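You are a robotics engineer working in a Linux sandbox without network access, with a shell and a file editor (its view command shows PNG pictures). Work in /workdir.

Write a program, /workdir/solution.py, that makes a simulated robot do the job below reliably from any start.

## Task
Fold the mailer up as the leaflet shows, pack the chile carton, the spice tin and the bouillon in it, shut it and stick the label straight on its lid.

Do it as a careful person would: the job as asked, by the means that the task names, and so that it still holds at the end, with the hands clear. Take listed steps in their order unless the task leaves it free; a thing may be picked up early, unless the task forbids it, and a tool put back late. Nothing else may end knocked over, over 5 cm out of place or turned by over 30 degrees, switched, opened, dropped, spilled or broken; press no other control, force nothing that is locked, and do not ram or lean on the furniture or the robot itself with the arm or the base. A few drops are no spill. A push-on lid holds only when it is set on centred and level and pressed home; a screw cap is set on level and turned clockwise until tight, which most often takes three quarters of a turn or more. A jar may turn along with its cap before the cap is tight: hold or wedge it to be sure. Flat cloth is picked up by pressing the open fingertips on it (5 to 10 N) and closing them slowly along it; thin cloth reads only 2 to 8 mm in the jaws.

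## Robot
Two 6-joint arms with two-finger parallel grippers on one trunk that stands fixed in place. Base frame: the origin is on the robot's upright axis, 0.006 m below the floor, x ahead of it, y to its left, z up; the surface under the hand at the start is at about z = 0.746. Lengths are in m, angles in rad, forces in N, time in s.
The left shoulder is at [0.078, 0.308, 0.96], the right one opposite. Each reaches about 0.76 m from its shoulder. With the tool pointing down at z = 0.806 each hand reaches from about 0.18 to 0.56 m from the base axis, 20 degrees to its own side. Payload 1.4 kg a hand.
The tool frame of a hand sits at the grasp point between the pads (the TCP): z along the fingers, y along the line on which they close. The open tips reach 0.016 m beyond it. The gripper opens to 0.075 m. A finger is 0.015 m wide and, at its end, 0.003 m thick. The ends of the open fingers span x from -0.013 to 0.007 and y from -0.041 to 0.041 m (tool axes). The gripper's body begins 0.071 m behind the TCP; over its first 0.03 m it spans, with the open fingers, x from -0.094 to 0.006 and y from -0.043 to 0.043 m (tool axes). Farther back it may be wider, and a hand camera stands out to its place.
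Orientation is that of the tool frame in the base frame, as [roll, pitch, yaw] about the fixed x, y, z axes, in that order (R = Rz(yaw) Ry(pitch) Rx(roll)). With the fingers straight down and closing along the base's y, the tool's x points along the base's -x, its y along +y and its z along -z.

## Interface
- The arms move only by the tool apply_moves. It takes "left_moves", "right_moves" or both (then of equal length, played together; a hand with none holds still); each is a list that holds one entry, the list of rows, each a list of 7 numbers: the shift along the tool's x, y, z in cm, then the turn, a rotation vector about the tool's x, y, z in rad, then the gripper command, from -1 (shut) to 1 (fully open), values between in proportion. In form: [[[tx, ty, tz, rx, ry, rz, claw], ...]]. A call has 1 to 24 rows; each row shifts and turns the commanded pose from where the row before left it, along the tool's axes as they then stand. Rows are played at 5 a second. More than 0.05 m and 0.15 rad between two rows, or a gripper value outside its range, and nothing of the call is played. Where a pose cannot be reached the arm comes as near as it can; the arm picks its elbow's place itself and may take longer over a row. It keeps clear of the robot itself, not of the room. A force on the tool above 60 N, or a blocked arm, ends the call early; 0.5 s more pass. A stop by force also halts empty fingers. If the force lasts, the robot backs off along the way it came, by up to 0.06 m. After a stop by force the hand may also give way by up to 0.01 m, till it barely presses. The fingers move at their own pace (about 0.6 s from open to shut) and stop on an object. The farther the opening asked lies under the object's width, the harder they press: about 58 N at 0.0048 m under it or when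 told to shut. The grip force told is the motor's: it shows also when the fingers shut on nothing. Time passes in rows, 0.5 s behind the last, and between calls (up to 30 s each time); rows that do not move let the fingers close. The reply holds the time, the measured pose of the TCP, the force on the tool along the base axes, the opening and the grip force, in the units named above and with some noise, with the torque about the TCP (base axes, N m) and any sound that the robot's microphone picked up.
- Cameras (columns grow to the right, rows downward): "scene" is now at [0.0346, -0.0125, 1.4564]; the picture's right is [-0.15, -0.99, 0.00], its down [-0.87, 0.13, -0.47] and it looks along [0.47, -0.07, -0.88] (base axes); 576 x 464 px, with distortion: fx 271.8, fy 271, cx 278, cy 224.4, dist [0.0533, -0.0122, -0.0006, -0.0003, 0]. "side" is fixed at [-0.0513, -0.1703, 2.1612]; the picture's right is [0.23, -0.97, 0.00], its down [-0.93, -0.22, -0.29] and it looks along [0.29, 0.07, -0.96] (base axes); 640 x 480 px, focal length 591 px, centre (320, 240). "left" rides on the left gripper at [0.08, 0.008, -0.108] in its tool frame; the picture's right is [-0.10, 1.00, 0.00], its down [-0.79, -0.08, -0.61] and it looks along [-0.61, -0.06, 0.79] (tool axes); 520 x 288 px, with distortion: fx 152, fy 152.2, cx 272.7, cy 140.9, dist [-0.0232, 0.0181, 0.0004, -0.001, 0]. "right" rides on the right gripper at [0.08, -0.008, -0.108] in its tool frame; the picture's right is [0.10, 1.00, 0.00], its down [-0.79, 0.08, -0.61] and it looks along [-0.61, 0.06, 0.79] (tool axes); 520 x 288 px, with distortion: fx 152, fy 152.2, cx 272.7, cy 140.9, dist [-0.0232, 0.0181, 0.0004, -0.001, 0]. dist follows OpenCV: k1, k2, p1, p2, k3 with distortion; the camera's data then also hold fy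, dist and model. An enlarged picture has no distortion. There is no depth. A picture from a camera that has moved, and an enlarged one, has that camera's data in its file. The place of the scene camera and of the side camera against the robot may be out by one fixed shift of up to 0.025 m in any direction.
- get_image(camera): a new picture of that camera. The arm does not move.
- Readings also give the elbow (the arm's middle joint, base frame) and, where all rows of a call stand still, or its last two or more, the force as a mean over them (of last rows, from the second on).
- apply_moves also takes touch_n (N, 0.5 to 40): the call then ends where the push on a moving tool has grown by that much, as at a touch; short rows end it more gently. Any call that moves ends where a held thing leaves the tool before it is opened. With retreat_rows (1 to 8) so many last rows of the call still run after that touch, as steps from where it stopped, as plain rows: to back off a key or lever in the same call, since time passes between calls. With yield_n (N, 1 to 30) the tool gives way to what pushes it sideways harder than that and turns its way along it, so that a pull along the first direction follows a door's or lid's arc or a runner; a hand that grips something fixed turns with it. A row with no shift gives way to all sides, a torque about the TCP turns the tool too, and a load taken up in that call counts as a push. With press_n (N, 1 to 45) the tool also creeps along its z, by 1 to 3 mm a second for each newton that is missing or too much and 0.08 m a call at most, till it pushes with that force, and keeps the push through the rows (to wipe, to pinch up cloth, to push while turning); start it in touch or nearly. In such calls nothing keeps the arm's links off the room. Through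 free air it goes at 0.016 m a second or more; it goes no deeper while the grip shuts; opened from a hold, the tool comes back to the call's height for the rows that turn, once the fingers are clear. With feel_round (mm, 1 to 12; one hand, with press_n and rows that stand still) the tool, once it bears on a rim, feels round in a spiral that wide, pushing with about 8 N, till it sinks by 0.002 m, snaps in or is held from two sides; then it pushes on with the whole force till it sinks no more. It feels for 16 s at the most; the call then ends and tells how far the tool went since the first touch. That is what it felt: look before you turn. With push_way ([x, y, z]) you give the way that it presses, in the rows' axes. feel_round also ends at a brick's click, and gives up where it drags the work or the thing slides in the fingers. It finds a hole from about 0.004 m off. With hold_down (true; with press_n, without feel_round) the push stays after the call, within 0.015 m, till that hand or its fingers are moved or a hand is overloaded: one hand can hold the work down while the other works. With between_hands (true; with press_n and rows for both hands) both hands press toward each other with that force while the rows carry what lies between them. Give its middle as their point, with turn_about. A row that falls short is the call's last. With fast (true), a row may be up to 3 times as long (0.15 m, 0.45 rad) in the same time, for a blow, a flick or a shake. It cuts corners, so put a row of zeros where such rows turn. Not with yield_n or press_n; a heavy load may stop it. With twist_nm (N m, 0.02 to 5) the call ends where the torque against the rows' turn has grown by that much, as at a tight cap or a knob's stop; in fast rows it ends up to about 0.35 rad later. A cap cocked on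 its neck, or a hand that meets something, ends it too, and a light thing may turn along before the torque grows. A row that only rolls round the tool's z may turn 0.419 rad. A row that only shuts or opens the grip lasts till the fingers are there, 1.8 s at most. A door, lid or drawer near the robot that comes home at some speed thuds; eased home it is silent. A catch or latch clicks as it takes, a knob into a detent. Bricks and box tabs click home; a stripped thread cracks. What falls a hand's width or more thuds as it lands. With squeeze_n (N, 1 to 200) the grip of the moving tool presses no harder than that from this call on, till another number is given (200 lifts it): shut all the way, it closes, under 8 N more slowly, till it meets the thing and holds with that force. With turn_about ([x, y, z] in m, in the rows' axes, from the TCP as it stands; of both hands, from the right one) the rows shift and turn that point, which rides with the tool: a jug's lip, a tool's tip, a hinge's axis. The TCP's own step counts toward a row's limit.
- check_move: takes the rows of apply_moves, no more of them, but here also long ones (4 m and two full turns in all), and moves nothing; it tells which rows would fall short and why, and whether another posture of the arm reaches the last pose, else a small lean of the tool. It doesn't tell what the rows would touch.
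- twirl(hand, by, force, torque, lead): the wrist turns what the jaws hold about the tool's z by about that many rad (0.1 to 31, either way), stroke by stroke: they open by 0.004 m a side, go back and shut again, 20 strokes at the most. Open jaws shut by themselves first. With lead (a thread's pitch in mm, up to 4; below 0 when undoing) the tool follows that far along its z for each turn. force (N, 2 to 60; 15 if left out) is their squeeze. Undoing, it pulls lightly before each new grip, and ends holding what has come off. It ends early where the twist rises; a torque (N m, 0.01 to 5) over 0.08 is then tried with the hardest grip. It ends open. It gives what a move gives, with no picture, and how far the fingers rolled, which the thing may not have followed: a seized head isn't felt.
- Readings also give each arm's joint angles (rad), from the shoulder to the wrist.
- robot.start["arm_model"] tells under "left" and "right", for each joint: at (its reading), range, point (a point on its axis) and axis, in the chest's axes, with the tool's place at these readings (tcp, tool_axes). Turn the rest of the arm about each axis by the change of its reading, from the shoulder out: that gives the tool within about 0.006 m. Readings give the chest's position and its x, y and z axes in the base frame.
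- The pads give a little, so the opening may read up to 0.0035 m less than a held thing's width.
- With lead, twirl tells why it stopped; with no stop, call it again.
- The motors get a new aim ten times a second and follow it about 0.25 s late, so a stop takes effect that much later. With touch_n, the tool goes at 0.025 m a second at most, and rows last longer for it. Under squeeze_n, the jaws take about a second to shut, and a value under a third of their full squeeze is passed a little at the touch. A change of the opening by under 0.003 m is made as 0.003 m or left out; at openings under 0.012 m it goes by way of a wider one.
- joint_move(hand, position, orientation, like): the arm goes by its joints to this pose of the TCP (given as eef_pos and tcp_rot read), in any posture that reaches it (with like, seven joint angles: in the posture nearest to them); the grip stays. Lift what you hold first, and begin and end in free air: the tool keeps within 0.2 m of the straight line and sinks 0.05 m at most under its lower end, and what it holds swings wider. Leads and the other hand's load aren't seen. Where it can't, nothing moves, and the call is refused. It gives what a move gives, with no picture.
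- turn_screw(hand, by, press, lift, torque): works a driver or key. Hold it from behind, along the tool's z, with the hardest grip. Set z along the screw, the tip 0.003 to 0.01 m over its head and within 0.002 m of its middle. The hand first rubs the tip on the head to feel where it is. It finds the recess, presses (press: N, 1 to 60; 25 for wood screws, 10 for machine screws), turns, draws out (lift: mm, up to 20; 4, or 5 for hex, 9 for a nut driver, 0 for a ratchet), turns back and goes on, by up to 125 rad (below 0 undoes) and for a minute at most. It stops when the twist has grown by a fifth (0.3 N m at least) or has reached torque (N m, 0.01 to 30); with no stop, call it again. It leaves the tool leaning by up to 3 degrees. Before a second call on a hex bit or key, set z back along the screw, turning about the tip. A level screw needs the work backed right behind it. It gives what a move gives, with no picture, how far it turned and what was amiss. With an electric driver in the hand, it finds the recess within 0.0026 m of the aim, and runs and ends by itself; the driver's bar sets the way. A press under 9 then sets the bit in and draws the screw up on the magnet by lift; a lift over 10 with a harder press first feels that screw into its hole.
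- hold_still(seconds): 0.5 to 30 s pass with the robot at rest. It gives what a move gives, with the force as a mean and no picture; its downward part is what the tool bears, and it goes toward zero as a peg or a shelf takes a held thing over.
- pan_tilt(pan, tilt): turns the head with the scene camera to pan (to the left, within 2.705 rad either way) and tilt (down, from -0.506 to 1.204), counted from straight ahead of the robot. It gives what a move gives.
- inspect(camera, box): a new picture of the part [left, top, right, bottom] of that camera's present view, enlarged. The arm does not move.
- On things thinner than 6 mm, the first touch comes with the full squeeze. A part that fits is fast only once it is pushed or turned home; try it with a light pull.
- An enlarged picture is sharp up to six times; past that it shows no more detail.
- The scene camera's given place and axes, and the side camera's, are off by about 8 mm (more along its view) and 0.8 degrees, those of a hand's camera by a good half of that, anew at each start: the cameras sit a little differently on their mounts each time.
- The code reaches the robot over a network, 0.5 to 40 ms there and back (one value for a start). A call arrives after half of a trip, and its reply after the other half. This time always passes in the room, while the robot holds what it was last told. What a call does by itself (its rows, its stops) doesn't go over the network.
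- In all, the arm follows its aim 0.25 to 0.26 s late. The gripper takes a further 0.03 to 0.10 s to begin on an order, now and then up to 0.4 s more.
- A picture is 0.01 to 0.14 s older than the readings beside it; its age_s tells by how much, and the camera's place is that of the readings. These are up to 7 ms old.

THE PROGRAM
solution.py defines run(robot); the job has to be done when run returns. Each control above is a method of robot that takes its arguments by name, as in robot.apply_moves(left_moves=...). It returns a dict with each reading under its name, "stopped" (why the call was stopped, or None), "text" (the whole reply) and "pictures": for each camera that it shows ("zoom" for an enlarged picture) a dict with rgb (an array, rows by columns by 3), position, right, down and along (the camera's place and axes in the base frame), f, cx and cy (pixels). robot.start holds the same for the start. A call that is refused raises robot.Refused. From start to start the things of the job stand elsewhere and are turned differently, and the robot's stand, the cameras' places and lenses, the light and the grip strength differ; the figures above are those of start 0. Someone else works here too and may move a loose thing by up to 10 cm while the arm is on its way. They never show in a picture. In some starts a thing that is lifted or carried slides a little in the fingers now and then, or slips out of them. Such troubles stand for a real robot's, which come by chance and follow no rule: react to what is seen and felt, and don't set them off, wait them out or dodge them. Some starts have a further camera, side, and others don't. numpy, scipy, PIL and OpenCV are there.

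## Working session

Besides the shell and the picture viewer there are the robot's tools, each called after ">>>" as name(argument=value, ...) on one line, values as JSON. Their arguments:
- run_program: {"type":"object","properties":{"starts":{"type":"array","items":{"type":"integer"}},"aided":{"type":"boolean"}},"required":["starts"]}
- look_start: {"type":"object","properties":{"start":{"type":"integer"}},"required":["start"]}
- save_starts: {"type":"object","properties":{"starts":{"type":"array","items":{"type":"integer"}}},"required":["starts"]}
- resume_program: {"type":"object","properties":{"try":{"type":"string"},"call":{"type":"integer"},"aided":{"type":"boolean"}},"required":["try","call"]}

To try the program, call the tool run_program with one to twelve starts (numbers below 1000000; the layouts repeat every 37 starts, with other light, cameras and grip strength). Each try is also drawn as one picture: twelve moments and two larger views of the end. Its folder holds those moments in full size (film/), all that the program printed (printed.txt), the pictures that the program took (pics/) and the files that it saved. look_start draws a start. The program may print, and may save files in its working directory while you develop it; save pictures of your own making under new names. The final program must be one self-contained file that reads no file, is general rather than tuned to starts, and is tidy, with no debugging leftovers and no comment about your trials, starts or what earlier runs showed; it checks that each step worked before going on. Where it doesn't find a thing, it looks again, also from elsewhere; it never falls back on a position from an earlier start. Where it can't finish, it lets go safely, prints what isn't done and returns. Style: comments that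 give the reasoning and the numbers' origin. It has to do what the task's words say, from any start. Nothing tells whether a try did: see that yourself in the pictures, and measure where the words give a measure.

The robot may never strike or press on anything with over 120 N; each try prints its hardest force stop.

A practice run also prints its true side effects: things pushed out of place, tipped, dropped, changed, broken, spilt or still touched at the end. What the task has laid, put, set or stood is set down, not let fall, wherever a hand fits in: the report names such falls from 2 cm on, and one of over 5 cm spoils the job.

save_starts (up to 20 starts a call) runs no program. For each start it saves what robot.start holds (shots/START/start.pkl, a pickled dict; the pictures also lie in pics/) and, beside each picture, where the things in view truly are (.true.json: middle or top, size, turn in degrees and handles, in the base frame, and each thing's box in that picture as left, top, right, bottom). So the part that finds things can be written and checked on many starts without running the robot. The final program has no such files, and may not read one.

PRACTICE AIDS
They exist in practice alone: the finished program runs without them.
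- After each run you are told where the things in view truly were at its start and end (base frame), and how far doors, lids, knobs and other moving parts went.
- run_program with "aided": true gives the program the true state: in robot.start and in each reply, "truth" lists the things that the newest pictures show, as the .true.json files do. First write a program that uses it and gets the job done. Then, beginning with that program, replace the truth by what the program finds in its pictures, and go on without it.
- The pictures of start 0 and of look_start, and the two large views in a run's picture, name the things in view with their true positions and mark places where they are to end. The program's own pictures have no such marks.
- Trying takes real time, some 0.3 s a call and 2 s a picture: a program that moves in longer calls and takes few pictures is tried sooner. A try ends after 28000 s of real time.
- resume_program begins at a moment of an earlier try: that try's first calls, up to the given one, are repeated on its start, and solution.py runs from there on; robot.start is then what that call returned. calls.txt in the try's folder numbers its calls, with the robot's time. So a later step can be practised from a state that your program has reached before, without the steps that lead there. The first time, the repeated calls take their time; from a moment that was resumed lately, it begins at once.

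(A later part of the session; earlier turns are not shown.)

>>> run_program(starts=[1,2,3,4], aided=true)

```text
start 1: the program ran to its end; ended at 579 s after 373 calls; force stops 0; side effects: kit box is still touched; picture: runs/071_start1/film.png
truly, at the start (base frame, m): mailer middle [0.351, 0.022, 0.744], turned -116.0 degrees; chile carton middle [0.589, 0.367, 0.752], turned -75.0 degrees; mailer inside top [0.355, 0.021, 0.746], turned -116.0 degrees; spice tin middle [0.375, 0.31, 0.751], turned 1.0 degrees; bouillon middle [0.383, -0.323, 0.751], turned -140.0 degrees; label middle [0.541, -0.413, 0.818], turned -105.0 degrees; mailer front wall middle [0.263, 0.066, 0.744], turned to 0.0 degrees (shut 90.0, open 0.0); mailer left front ear middle [0.321, 0.182, 0.744], turned to -0.0 degrees (shut 90.0, open 0.0); mailer right wall top middle [0.276, -0.13, 0.744], turned to 0.0 degrees (shut 90.0, open 0.0); mailer right outer wall middle [0.291, -0.099, 0.744], turned to 0.0 degrees (shut 90.0, open 0.0); mailer right inner wall middle [0.261, -0.161, 0.744], turned to 0.0 degrees (shut 90.0, open 0.0); mailer left outer wall middle [0.411, 0.144, 0.744], turned to 0.0 degrees (shut 90.0, open 0.0); mailer right back ear middle [0.38, -0.137, 0.744], turned to 0.0 degrees (shut 90.0, open 0.0); mailer left wall top middle [0.426, 0.175, 0.744], turned to 0.0 degrees (shut 90.0, open 0.0); mailer right front ear middle [0.207, -0.051, 0.744], turned to -0.0 degrees (shut 90.0, open 0.0); mailer left inner wall middle [0.441, 0.206, 0.744], turned to 0.0 degrees (shut 90.0, open 0.0)
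truly, at the end (base frame, m): mailer middle [0.41, 0.021, 0.744], turned -87.0 degrees; chile carton middle [0.589, 0.367, 0.752], turned -75.0 degrees; mailer inside top [0.414, 0.021, 0.746], turned -87.0 degrees; spice tin middle [0.326, 0.349, 0.751], turned 41.0 degrees; bouillon middle [0.383, -0.323, 0.751], turned -140.0 degrees; label middle [0.541, -0.413, 0.818], turned -105.0 degrees; mailer front wall middle [0.312, 0.016, 0.745], turned to 0.7 degrees (shut 90.0, open 0.0); mailer back wall middle [0.508, 0.026, 0.745], turned to 0.0 degrees (shut 90.0, open 0.0); mailer right front ear middle [0.319, -0.113, 0.745], turned to 0.0 degrees (shut 90.0, open 0.0); mailer left outer wall middle [0.403, 0.156, 0.745], turned to 0.1 degrees (shut 90.0, open 0.0); mailer right outer wall middle [0.416, -0.114, 0.745], turned to 0.0 degrees (shut 90.0, open 0.0); mailer left back ear middle [0.5, 0.156, 0.745], turned to 0.1 degrees (shut 90.0, open 0.0); mailer left front ear middle [0.307, 0.146, 0.745], turned to 0.0 degrees (shut 90.0, open 0.0); mailer left wall top middle [0.401, 0.191, 0.745], turned to -0.0 degrees (shut 90.0, open 0.0); mailer right back ear middle [0.513, -0.104, 0.745], turned to 0.9 degrees (shut 90.0, open 0.0); mailer right wall top middle [0.418, -0.148, 0.745], turned to -0.0 degrees (shut 90.0, open 0.0)
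truly, parts that move: mailer front wall turns from 90 (shut) to 0 (open) degrees: 0 at the start, 0 to 8.8 on the way, 0.7 at the end; mailer left front ear turns from 90 (shut) to 0 (open) degrees: -0 at the start, -0 to -0 on the way, 0 at the end; mailer right wall top turns from 90 (shut) to 0 (open) degrees: 0 at the start, 0 to 0 on the way, -0 at the end; mailer right outer wall turns from 90 (shut) to 0 (open) degrees: 0 at the start, 0 to 0.1 on the way, 0 at the end; mailer right inner wall turns from 90 (shut) to 0 (open) degrees: 0 at the start, 0 to 0 on the way, 0 at the end; mailer left outer wall turns from 90 (shut) to 0 (open) degrees: 0 at the start, 0 to 0.1 on the way, 0.1 at the end; mailer right back ear turns from 90 (shut) to 0 (open) degrees: 0 at the start, 0 to 8.5 on the way, 0.9 at the end; mailer left wall top turns from 90 (shut) to 0 (open) degrees: 0 at the start, 0 to 0 on the way, -0 at the end

start 2: the program ran to its end; ended at 572 s after 350 calls; force stops 0; side effects: kit box is still touched; picture: runs/071_start2/film.png
truly, at the start (base frame, m): mailer middle [0.295, 0.038, 0.735], turned -84.0 degrees; chile carton middle [0.447, 0.318, 0.742], turned 68.0 degrees; mailer inside top [0.299, 0.039, 0.736], turned -84.0 degrees; spice tin middle [0.385, 0.435, 0.742], turned -30.0 degrees; bouillon middle [0.219, -0.286, 0.741], turned -83.0 degrees; label middle [0.351, -0.324, 0.809], turned -75.0 degrees; mailer left wall top middle [0.278, 0.207, 0.735], turned to 0.0 degrees (shut 90.0, open 0.0); mailer left inner wall middle [0.275, 0.242, 0.735], turned to 0.0 degrees (shut 90.0, open 0.0); mailer left back ear middle [0.378, 0.177, 0.735], turned to 0.0 degrees (shut 90.0, open 0.0);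 mailer left outer wall middle [0.281, 0.173, 0.735], turned to 0.0 degrees (shut 90.0, open 0.0); mailer right front ear middle [0.212, -0.101, 0.735], turned to -0.0 degrees (shut 90.0, open 0.0); mailer right outer wall middle [0.309, -0.096, 0.735], turned to 0.0 degrees (shut 90.0, open 0.0); mailer right wall top middle [0.312, -0.131, 0.735], turned to 0.0 degrees (shut 90.0, open 0.0); mailer right inner wall middle [0.316, -0.165, 0.735], turned to 0.0 degrees (shut 90.0, open 0.0); mailer front wall middle [0.198, 0.029, 0.735], turned to 0.0 degrees (shut 90.0, open 0.0); mailer left front ear middle [0.186, 0.158, 0.735], turned to -0.0 degrees (shut 90.0, open 0.0)
truly, at the end (base frame, m): mailer middle [0.409, 0.099, 0.735], turned -90.0 degrees; chile carton middle [0.431, 0.524, 0.742], turned 3.0 degrees; mailer inside top [0.413, 0.099, 0.736], turned -90.0 degrees; spice tin middle [0.385, 0.435, 0.742], turned -30.0 degrees; bouillon middle [0.219, -0.286, 0.741], turned -83.0 degrees; label middle [0.351, -0.324, 0.809], turned -75.0 degrees; mailer front wall middle [0.311, 0.1, 0.735], turned to 0.6 degrees (shut 90.0, open 0.0); mailer back wall middle [0.507, 0.099, 0.735], turned to 0.0 degrees (shut 90.0, open 0.0); mailer left front ear middle [0.313, 0.23, 0.735], turned to 0.0 degrees (shut 90.0, open 0.0); mailer right outer wall middle [0.408, -0.036, 0.735], turned to 0.1 degrees (shut 90.0, open 0.0); mailer left outer wall middle [0.41, 0.234, 0.735], turned to 0.1 degrees (shut 90.0, open 0.0); mailer right back ear middle [0.505, -0.031, 0.735], turned to 0.0 degrees (shut 90.0, open 0.0); mailer right front ear middle [0.311, -0.03, 0.735], turned to 0.0 degrees (shut 90.0, open 0.0); mailer left back ear middle [0.506, 0.229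, 0.735], turned to 0.8 degrees (shut 90.0, open 0.0); mailer right wall top middle [0.408, -0.07, 0.735], turned to -0.0 degrees (shut 90.0, open 0.0); mailer left wall top middle [0.41, 0.269, 0.735], turned to 0.0 degrees (shut 90.0, open 0.0)
truly, parts that move: mailer left wall top turns from 90 (shut) to 0 (open) degrees: 0 at the start, 0 to 0 on the way, 0 at the end; mailer left inner wall turns from 90 (shut) to 0 (open) degrees: 0 at the start, 0 to 0 on the way, 0 at the end; mailer left back ear turns from 90 (shut) to 0 (open) degrees: 0 at the start, 0 to 9.4 on the way, 0.8 at the end; mailer left outer wall turns from 90 (shut) to 0 (open) degrees: 0 at the start, 0 to 0.1 on the way, 0.1 at the end; mailer right front ear turns from 90 (shut) to 0 (open) degrees: -0 at the start, -0 to -0 on the way, 0 at the end; mailer right outer wall turns from 90 (shut) to 0 (open) degrees: 0 at the start, 0 to 0.1 on the way, 0.1 at the end; mailer right wall top turns from 90 (shut) to 0 (open) degrees: 0 at the start, 0 to 0 on the way, -0 at the end; mailer right inner wall turns from 90 (shut) to 0 (open) degrees: 0 at the start, 0 to 0 on the way, 0 at the end

start 3: the program ran to its end; ended at 565 s after 357 calls; force stops 0; side effects: kit box is still touched; picture: runs/071_start3/film.png
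truly, at the start (base frame, m): mailer middle [0.264, -0.157, 0.743], turned -106.0 degrees; chile carton middle [0.394, 0.353, 0.751], turned 133.0 degrees; mailer inside top [0.268, -0.158, 0.745], turned -106.0 degrees; spice tin middle [0.463, 0.015, 0.75], turned 75.0 degrees; bouillon middle [0.232, -0.517, 0.75], turned -138.0 degrees; label middle [0.369, -0.452, 0.817], turned -81.0 degrees; mailer right outer wall middle [0.226, -0.286, 0.743], turned to 0.0 degrees (shut 90.0, open 0.0); mailer right back ear middle [0.321, -0.308, 0.743], turned to 0.0 degrees (shut 90.0, open 0.0); mailer right wall top middle [0.217, -0.32, 0.743], turned to 0.0 degrees (shut 90.0, open 0.0); mailer right inner wall middle [0.207, -0.352, 0.743], turned to 0.0 degrees (shut 90.0, open 0.0); mailer right front ear middle [0.135, -0.254, 0.743], turned to -0.0 degrees (shut 90.0, open 0.0); mailer back wall middle [0.359, -0.184, 0.743], turned to -0.0 degrees (shut 90.0, open 0.0); label feeder middle [0.402, -0.447, 0.779], turned -81.0 degrees; mailer right lid wing middle [0.42, -0.323, 0.743], turned to 0.0 degrees (shut 90.0, open 0.0); mailer front wall middle [0.171, -0.129, 0.743], turned to 0.0 degrees (shut 90.0, open 0.0); mailer lid middle [0.451, -0.212, 0.743], turned to -0.0 degrees (shut 90.0, open 0.0)
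truly, at the end (base frame, m): mailer middle [0.424, 0.002, 0.743], turned -87.0 degrees; chile carton middle [0.394, 0.353, 0.751], turned 133.0 degrees; mailer inside top [0.428, 0.002, 0.745], turned -87.0 degrees; spice tin middle [0.523, 0.303, 0.75], turned 150.0 degrees; bouillon middle [0.232, -0.517, 0.75], turned -138.0 degrees; label middle [0.369, -0.452, 0.817], turned -81.0 degrees; mailer front wall middle [0.326, -0.004, 0.744], turned to 1.0 degrees (shut 90.0, open 0.0); mailer back wall middle [0.522, 0.008, 0.743], turned to 0.0 degrees (shut 90.0, open 0.0); mailer right front ear middle [0.335, -0.133, 0.744], turned to 0.0 degrees (shut 90.0, open 0.0); mailer left outer wall middle [0.416, 0.137, 0.743], turned to 0.0 degrees (shut 90.0, open 0.0); mailer right outer wall middle [0.432, -0.133, 0.743], turned to 0.0 degrees (shut 90.0, open 0.0); mailer left back ear middle [0.513, 0.137, 0.743], turned to 0.0 degrees (shut 90.0, open 0.0); mailer left front ear middle [0.32, 0.126, 0.744], turned to 0.0 degrees (shut 90.0, open 0.0); mailer right back ear middle [0.528, -0.122, 0.744], turned to 0.9 degrees (shut 90.0, open 0.0); mailer left wall top middle [0.414, 0.172, 0.743], turned to 0.7 degrees (shut 90.0, open 0.0); mailer right wall top middle [0.434, -0.168, 0.743], turned to 0.0 degrees (shut 90.0, open 0.0)
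truly, parts that move: mailer right outer wall turns from 90 (shut) to 0 (open) degrees: 0 at the start, 0 to 0 on the way, 0 at the end; mailer right back ear turns from 90 (shut) to 0 (open) degrees: 0 at the start, 0 to 8.9 on the way, 0.9 at the end; mailer right wall top turns from 90 (shut) to 0 (open) degrees: 0 at the start, 0 to 0 on the way, 0 at the end; mailer right inner wall turns from 90 (shut) to 0 (open) degrees: 0 at the start, 0 to 0 on the way, 0 at the end; mailer right front ear turns from 90 (shut) to 0 (open) degrees: -0 at the start, -0 to -0 on the way, 0 at the end; mailer back wall turns from 90 (shut) to 0 (open) degrees: -0 at the start, -0 to -0 on the way, 0 at the end; mailer right lid wing turns from 90 (shut) to 0 (open) degrees: 0 at the start, 0 to 0 on the way, 0 at the end; mailer front wall turns from 90 (shut) to 0 (open) degrees: 0 at the start, 0 to 10.7 on the way, 1 at the end

start 4: the program ran to its end; ended at 570 s after 369 calls; force stops 0; side effects: kit box is still touched; picture: runs/071_start4/film.png
truly, at the start (base frame, m): mailer middle [0.448, -0.158, 0.737], turned -106.0 degrees; chile carton middle [0.517, 0.203, 0.744], turned -83.0 degrees; mailer inside top [0.452, -0.159, 0.738], turned -106.0 degrees; spice tin middle [0.409, 0.162, 0.744], turned -115.0 degrees; bouillon middle [0.311, -0.468, 0.743], turned -2.0 degrees; label middle [0.435, -0.486, 0.81], turned -89.0 degrees; mailer left front ear middle [0.391, -0.006, 0.737], turned to -0.0 degrees (shut 90.0, open 0.0); mailer front wall middle [0.354, -0.131, 0.737], turned to 0.0 degrees (shut 90.0, open 0.0); mailer right front ear middle [0.32, -0.256, 0.737], turned to -0.0 degrees (shut 90.0, open 0.0); mailer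 right inner wall middle [0.392, -0.354, 0.737], turned to 0.0 degrees (shut 90.0, open 0.0); mailer right wall top middle [0.402, -0.321, 0.737], turned to 0.0 degrees (shut 90.0, open 0.0); mailer right outer wall middle [0.411, -0.287, 0.737], turned to 0.0 degrees (shut 90.0, open 0.0); mailer left outer wall middle [0.485, -0.028, 0.737], turned to 0.0 degrees (shut 90.0, open 0.0); mailer left wall top middle [0.495, 0.006, 0.737], turned to 0.0 degrees (shut 90.0, open 0.0); mailer left inner wall middle [0.504, 0.039, 0.737], turned to 0.0 degrees (shut 90.0, open 0.0); label feeder middle [0.468, -0.485, 0.773], turned -89.0 degrees
truly, at the end (base frame, m): mailer middle [0.411, -0.049, 0.737], turned -89.0 degrees; chile carton middle [0.517, 0.203, 0.744], turned -83.0 degrees; mailer inside top [0.415, -0.049, 0.738], turned -89.0 degrees; spice tin middle [0.398, 0.26, 0.744], turned -6.0 degrees; bouillon middle [0.311, -0.468, 0.743], turned -2.0 degrees; label middle [0.435, -0.486, 0.81], turned -89.0 degrees; mailer front wall middle [0.313, -0.051, 0.737], turned to 0.9 degrees (shut 90.0, open 0.0); mailer back wall middle [0.509, -0.047, 0.737], turned to 0.0 degrees (shut 90.0, open 0.0); mailer right front ear middle [0.316, -0.181, 0.738], turned to 0.9 degrees (shut 90.0, open 0.0); mailer left outer wall middle [0.408, 0.086, 0.737], turned to 0.1 degrees (shut 90.0, open 0.0); mailer right outer wall middle [0.413, -0.184, 0.737], turned to 0.1 degrees (shut 90.0, open 0.0); mailer left back ear middle [0.505, 0.082, 0.737], turned to 0.0 degrees (shut 90.0, open 0.0); mailer left front ear middle [0.312, 0.079, 0.738], turned to 1.0 degrees (shut 90.0, open 0.0); mailer right back ear middle [0.51, -0.177, 0.737], turned to 0.0 degrees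 (shut 90.0, open 0.0); mailer left wall top middle [0.408, 0.121, 0.737], turned to -0.0 degrees (shut 90.0, open 0.0); mailer lid middle [0.605, -0.046, 0.737], turned to -0.0 degrees (shut 90.0, open 0.0)
truly, parts that move: mailer left front ear turns from 90 (shut) to 0 (open) degrees: -0 at the start, -0 to 6.9 on the way, 1 at the end; mailer front wall turns from 90 (shut) to 0 (open) degrees: 0 at the start, -0.1 to 11.6 on the way, 0.9 at the end; mailer right front ear turns from 90 (shut) to 0 (open) degrees: -0 at the start, -0 to 7.4 on the way, 0.9 at the end; mailer right inner wall turns from 90 (shut) to 0 (open) degrees: 0 at the start, 0 to 0 on the way, 0 at the end; mailer right wall top turns from 90 (shut) to 0 (open) degrees: 0 at the start, 0 to 0 on the way, 0 at the end; mailer right outer wall turns from 90 (shut) to 0 (open) degrees: 0 at the start, 0 to 0.1 on the way, 0.1 at the end; mailer left outer wall turns from 90 (shut) to 0 (open) degrees: 0 at the start, 0 to 0.1 on the way, 0.1 at the end; mailer left wall top turns from 90 (shut) to 0 (open) degrees: 0 at the start, 0 to 0 on the way, -0 at the end
```

```bash
cd /workdir && for s in 1 2 3 4; do echo "# $s"; grep "^FAIL\|^!!\|^==" runs/071_start$s/log.txt | cut -c1-150 | head -6 | tr '\n' ';'; echo; grep "^T " runs/071_start$s/log.txt | head -5 | cut -c3-; grep "^T " runs/071_start$s/log.txt | sed 's/^T \(.\).*-> [^/]*.\([^ ]*\) .* \(OK\|NO\).*/\1\2\3/' | sort -s -k1.1,1.1 | tr '\n' ' '; echo; done
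```

```text
# 1
== getting_ready call 103 t133 cpu9;== room call 141 t193 cpu13;== trials call 372 t579 cpu16;
B 0.0 felt0.2 1.2/-0.0 0.8/0.0 0.9/0.0 1.7/0.4 1.8/0.5 2.8/1.3 -> 2.6/1.3 0.8/1.2 4.1/1.6 OK 8.8 2,1,-4
C 0.0 felt-0.3 0.7/-0.0 0.9/-0.0 1.0/-0.0 1.2/0.2 1.3/0.4 2.2/1.2 -> 2.1/1.2 0.9/1.2 7.9/1.4 OK 8.3 0,1,-4 MAI407,18,744/-87/0
D 0.0 felt0.2 1.6/-0.0 1.2/0.0 1.4/0.0 1.4/0.0 2.3/0.7 -> 0.5/0.6 0.8/0.6 4.3/0.7 OK 8.0 2,1,-4
E 0.0 felt0.1 1.1/-0.0 0.9/0.0 1.1/0.0 1.1/0.0 1.2/0.0 1.3/0.1 -> 0.7/0.0 0.9/-0.0 4.0/0.3 OK 7.3 1,1,-5
F 0.0 felt-0.0 0.3/0.0 1.2/0.1 1.3/0.1 1.5/0.2 3.3/1.7 -> 3.1/1.2 0.9/1.2 8.1/1.6 OK 7.9 1,1,-4
B1.3OK B1.3OK B0.5OK B1.2OK C1.2OK C0.9OK C1.3OK C1.3OK D0.6OK D0.0NO D0.0OK D0.0NO E0.0OK E0.0OK E0.0OK E-0.0NO F1.2OK F1.0OK F1.2OK F1.3OK 
# 2
== getting_ready call 105 t138 cpu10;== room call 142 t200 cpu14;== trials call 349 t572 cpu17;
B 0.0 felt-0.4 1.1/-0.0 1.6/-0.0 2.5/0.6 -> 1.3/0.1 1.3/0.0 4.7/0.4 OK 10.0 -2,3,-1 MAI391,95,735/-89/0
C 0.0 felt-1.0 0.6/-0.0 1.5/0.4 3.1/1.4 -> 1.2/0.2 0.7/0.2 8.1/0.7 OK 10.4 -1,2,0 MAI392,96,735/-90/0
D 0.0 felt-0.5 0.6/0.0 2.0/0.1 2.2/0.1 2.3/0.2 -> 1.3/0.0 0.9/0.0 4.6/0.0 NO -0.0 24,34,22 MAI394,96,735/-90/0
E 0.0 felt-0.7 1.5/0.0 1.6/0.0 1.8/0.0 -> 0.7/0.0 1.4/0.0 4.4/0.3 OK 9.8 -2,3,-1 MAI395,96,735/-90/0
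F 0.0 felt-1.0 0.5/0.0 2.7/0.4 2.7/0.4 2.7/0.4 2.7/0.4 2.7/0.4 -> 2.5/0.2 0.9/0.2 8.4/0.2 NO -0.0 24,34,21 MAI397,97,735/-90/0
B0.1OK B0.0NO B-0.0NO B0.1OK C0.2OK C0.2NO C0.8OK C0.8OK D0.0NO D0.0NO D0.0NO D0.2NO E0.0OK E-0.0OK E0.0OK E0.0OK F0.2NO F0.4OK F1.1OK F0.8NO 
# 3
== getting_ready call 106 t130 cpu10;== room call 144 t195 cpu14;== trials call 356 t565 cpu18;
B 0.0 felt0.1 1.4/0.0 1.7/0.0 1.8/0.0 2.2/0.3 2.2/0.3 2.2/0.3 -> 1.1/0.3 1.4/0.3 4.8/0.6 NO 0.4 -7,24,14
C 0.0 felt-0.2 1.2/-0.0 1.6/0.0 1.6/0.0 1.7/0.0 1.8/0.0 1.8/0.0 -> 0.8/0.0 1.4/0.0 8.7/0.6 NO 0.4 -5,19,11
D 0.0 felt0.0 2.0/0.0 1.9/0.0 2.1/0.0 2.1/0.0 2.2/0.0 2.2/0.0 -> 1.6/0.0 1.8/-0.0 5.4/0.3 NO 1.0 -19,31,24
E 0.0 felt0.3 1.5/-0.0 1.6/0.0 1.8/0.0 -> 1.1/0.0 1.6/0.0 5.0/0.3 NO 0.5 -9,27,18
F 0.0 felt-0.1 1.5/0.0 1.9/0.0 2.1/0.0 2.2/0.0 2.5/0.4 2.8/0.6 -> 2.1/0.6 1.9/0.6 9.0/1.1 OK 9.1 0,2,-1
B0.3NO B0.0NO B0.0NO B0.0NO C0.0NO C0.5OK C0.0NO C0.6OK D0.0NO D0.7NO D0.0NO D0.0NO E0.0NO E0.0NO E0.0NO E0.0NO F0.6OK F0.8OK F0.8OK F0.3NO 
# 4
== getting_ready call 111 t132 cpu10;== room call 146 t191 cpu13;== trials call 368 t570 cpu16;
B -0.0 felt0.0 0.7/-0.0 0.9/0.0 1.3/0.2 2.6/1.5 -> 3.2/0.7 0.7/0.7 4.3/1.0 OK 10.1 -1,0,-2
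C -0.0 felt-0.3 0.1/-0.0 0.4/0.0 1.4/0.6 2.5/1.6 -> 2.1/1.3 0.6/1.3 7.9/1.3 OK 9.2 -3,0,-3
D -0.0 felt0.4 0.1/-0.0 1.1/0.0 2.1/0.9 2.1/1.0 2.5/1.3 -> 4.1/1.2 0.8/1.1 4.2/1.5 OK 11.6 -3,1,-1 MAI410,-50,737/-89/0
E -0.0 felt0.2 0.7/-0.0 0.8/-0.0 1.4/0.6 1.7/0.9 -> 1.0/0.8 0.6/0.7 3.9/1.1 OK 10.2 -3,0,-3
F -0.0 felt0.0 -0.0/-0.0 1.7/0.4 2.6/1.2 3.8/2.2 -> 2.8/1.3 0.5/1.3 7.8/1.7 OK 11.6 -4,1,-1
B0.7OK B1.0OK B1.2OK B1.3OK C1.3OK C0.8OK C1.1OK C1.2OK D1.2OK D1.0OK D-0.0NO D0.6NO E0.8OK E1.1OK E0.2OK E0.3OK F1.3OK F1.0OK F1.2OK F1.2OK 
```

```bash
cd /workdir; sed -i 's/^r=.*//' /dev/null; cat lg; awk '$1>=175 && $1<=296 || /^>>|^plan/' runs/067_start1/log.txt | sed 's/ \(CAR\|TIN\|BOU\)[-0-9,\/]*//g' | grep -v "travel |\s*$\|recheck\|^leaflet\|^calib\|^gauge" | cut -c1-140 | head -60
```

```text
#!/bin/bash
# ./lg start from to : log lines of the newest run of that start between two call numbers
d=$(ls -d runs/*start$1 | tail -1); awk -v a=$2 -v b=${3:-9999} '{for(i=1;i<=2;i++) if($i ~ /^[0-9]+$/){n=$i;break}} n>=a && n<=b' $d/log.txt | cut -c1-${W:-150}
175 prise_and_fold r32,-105,33 e0,-3,-10 f1,-5,-4 w34.2/3 | F15
181 prise_and_fold r32,-78,49 e2,-23,-15 f0,-3,2 | F31
182 attempt travel | F19
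183 insist l10,26,33 e2,1,0 f0,3,-1 | MAI403,28,745/-86/0
193 hold l10,26,3 e1,-1,1 f-1,-3,2 |
194 hold l10,26,3 e-3,-6,-11 f-2,2,31 | MAI403,28,744/-86/0
198 prise_and_fold r28,-113,2 e0,7,3 f2,-9,5 w34.2/4 | F12
199 prise_and_fold r28,-105,14 e0,3,0 f0,-9,0 w34.6/4 | F20
200 prise_and_fold r28,-113,3 e-1,7,2 f1,-8,4 w34.2/2 | F13
201 prise_and_fold r28,-105,33 e-1,10,-1 f1,-2,-3 | F36
207 prise_and_fold r28,-78,49 e1,-3,-8 f1,0,1 | F84
209 insist l10,25,33 e1,-2,-1 f1,3,-2 | MAI404,28,748/-86/2 Lo1.0
210 insist travel | MAI405,28,745/-86/0 Lo-0.0
221 start_back_wall r30,-72,40 e0,-3,-8 f0,0,1 |
222 start_back_wall r30,-72,40 e-1,-1,-8 f0,0,2 w2.5/34 | MAI403,29,745/-86/0 F81
223 start_back_wall r50,-70,71 e1,-2,-8 f-2,2,-1 w2.5/32 | MAI405,12,779/-87/10 Ro1.9 Rt2.3 Ri1.9
plan l lid_lift ahead=32 | table:10 (1s)
224 start_back_wall travel | MAI405,8,778/-87/10
225 start_back_wall l-118,205,7 e1,-2,2 f-1,-3,3 | MAI407,-4,774/-89/9
226 start_back_wall l-91,197,47 e-7,5,8 f-2,2,2 | MAI405,-7,776/-90/8 B2.7 Lw5 Ro0.8
227 start_back_wall r30,-84,83 e0,3,-3 f0,0,-1 | MAI400,-6,766/-90/9 F84 Lw3.5
228 hold travel | MAI405,-9,758/-90/11 lid1.3 Lo1.0 Lw8
229 hold r0,10,3 e-1,4,3 f3,-3,8 | MAI411,-2,746/-90/2 B13 lid6 Lw30
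230 hold r0,10,3 e3,-6,-10 f4,-3,27 | MAI411,-2,744/-90/0
231 look 0.98 1.0,1.6/-0.2 Lw30-5
232 start_back_wall l-164,140,58 e-1,-2,-6 f0,2,-3 | B1.1 Lw50
233 insist l-164,140,88 e0,0,0 f1,3,-1 |
235 insist travel | Rt1.1
236 insist r-22,5,33 e-3,5,-3 f0,1,-2 | MAI412,-2,746/-90/1
240 look 0.98 lid6-9
248 start_back_wall r30,-70,40 e-1,-2,-8 f0,0,1 |
249 start_back_wall r30,-70,40 e-1,-2,-9 f0,0,1 w2.2/33 | MAI410,-2,745/-90/1
250 start_back_wall r24,-73,71 e7,-2,-11 f2,-2,0 w2.2/33 | MAI405,4,776/-88/10 F80 B2.8 Ro1.9 Rt3.2
plan l lid_lift ahead=32 | table:10 (1s)
252 start_back_wall l-118,205,7 e2,0,2 f0,-3,2 | MAI400,-4,771/-89/9 lid-0.3
253 start_back_wall l-91,197,47 e0,0,6 f-1,1,1 | MAI399,-3,771/-88/9 B3.9
254 start_back_wall r30,-84,83 e-3,2,-2 f0,0,-1 | MAI402,-3,747/-91/2 F84 B2.6 Ro0.7
256 hold r0,10,3 e-2,3,2 f2,-1,4 | MAI405,0,744/-92/0
257 hold r0,10,3 e3,-7,-11 f3,-2,27 |
258 look 0.91 B2+5 Lbe0-5 Lw50-24 Rbe1-4 Rw0-6
259 start_back_wall l-164,140,58 e-1,-2,-6 f0,2,-3 |
260 insist l-164,140,88 e-1,-1,-2 f0,2,-1 |
262 insist travel | Rt1.0
263 insist r-19,11,33 e-2,3,-4 f0,1,0 | MAI405,1,747/-92/2
267 look 0.97 1.4,2.7/0.0 Lbe0-4 Rbe1-5
274 look 0.96 1.3,2.4/0.0
275 start_back_wall r30,-70,40 e-1,-2,-8 f0,0,1 |
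276 start_back_wall r30,-70,40 e-1,-3,-9 f0,0,1 w2.2/34 | MAI404,1,747/-91/2
277 start_back_wall r27,-66,72 e4,0,-7 f2,-2,0 w2.2/33 | MAI406,7,781/-88/11 F80 Ro1.9 Rt2.4
plan l lid_lift ahead=32 | table:10 (1s)
278 start_back_wall travel | MAI405,6,781/-88/11
279 start_back_wall l-118,205,7 e3,-3,1 f0,-3,2 | MAI401,-3,775/-89/10
280 start_back_wall l-91,197,47 e0,-1,7 f0,1,1 | MAI400,-3,774/-88/10
281 start_back_wall r30,-84,83 e-3,1,0 f1,1,-1 | MAI403,-2,745/-92/0 F83 B3.6 Lw57 Ro0.7
282 hold travel | MAI403,-2,748/-92/3 Lw50
283 hold r0,10,3 e-2,3,2 f1,0,4 | MAI406,2,744/-92/0 B2.2
284 hold r0,10,3 e3,-6,-11 f3,-2,27 |
285 look 0.91 0.4,1.7/0.3 B2+6 Lbe0-7 Lw50-25 Rbe1-5 Rw0-6
286 start_back_wall l-164,140,58 e-3,-3,-7 f0,2,-3 |
287 insist l-164,140,88 e-2,0,-1 f0,2,-1 |sed: couldn't edit /dev/null: not a regular file
```

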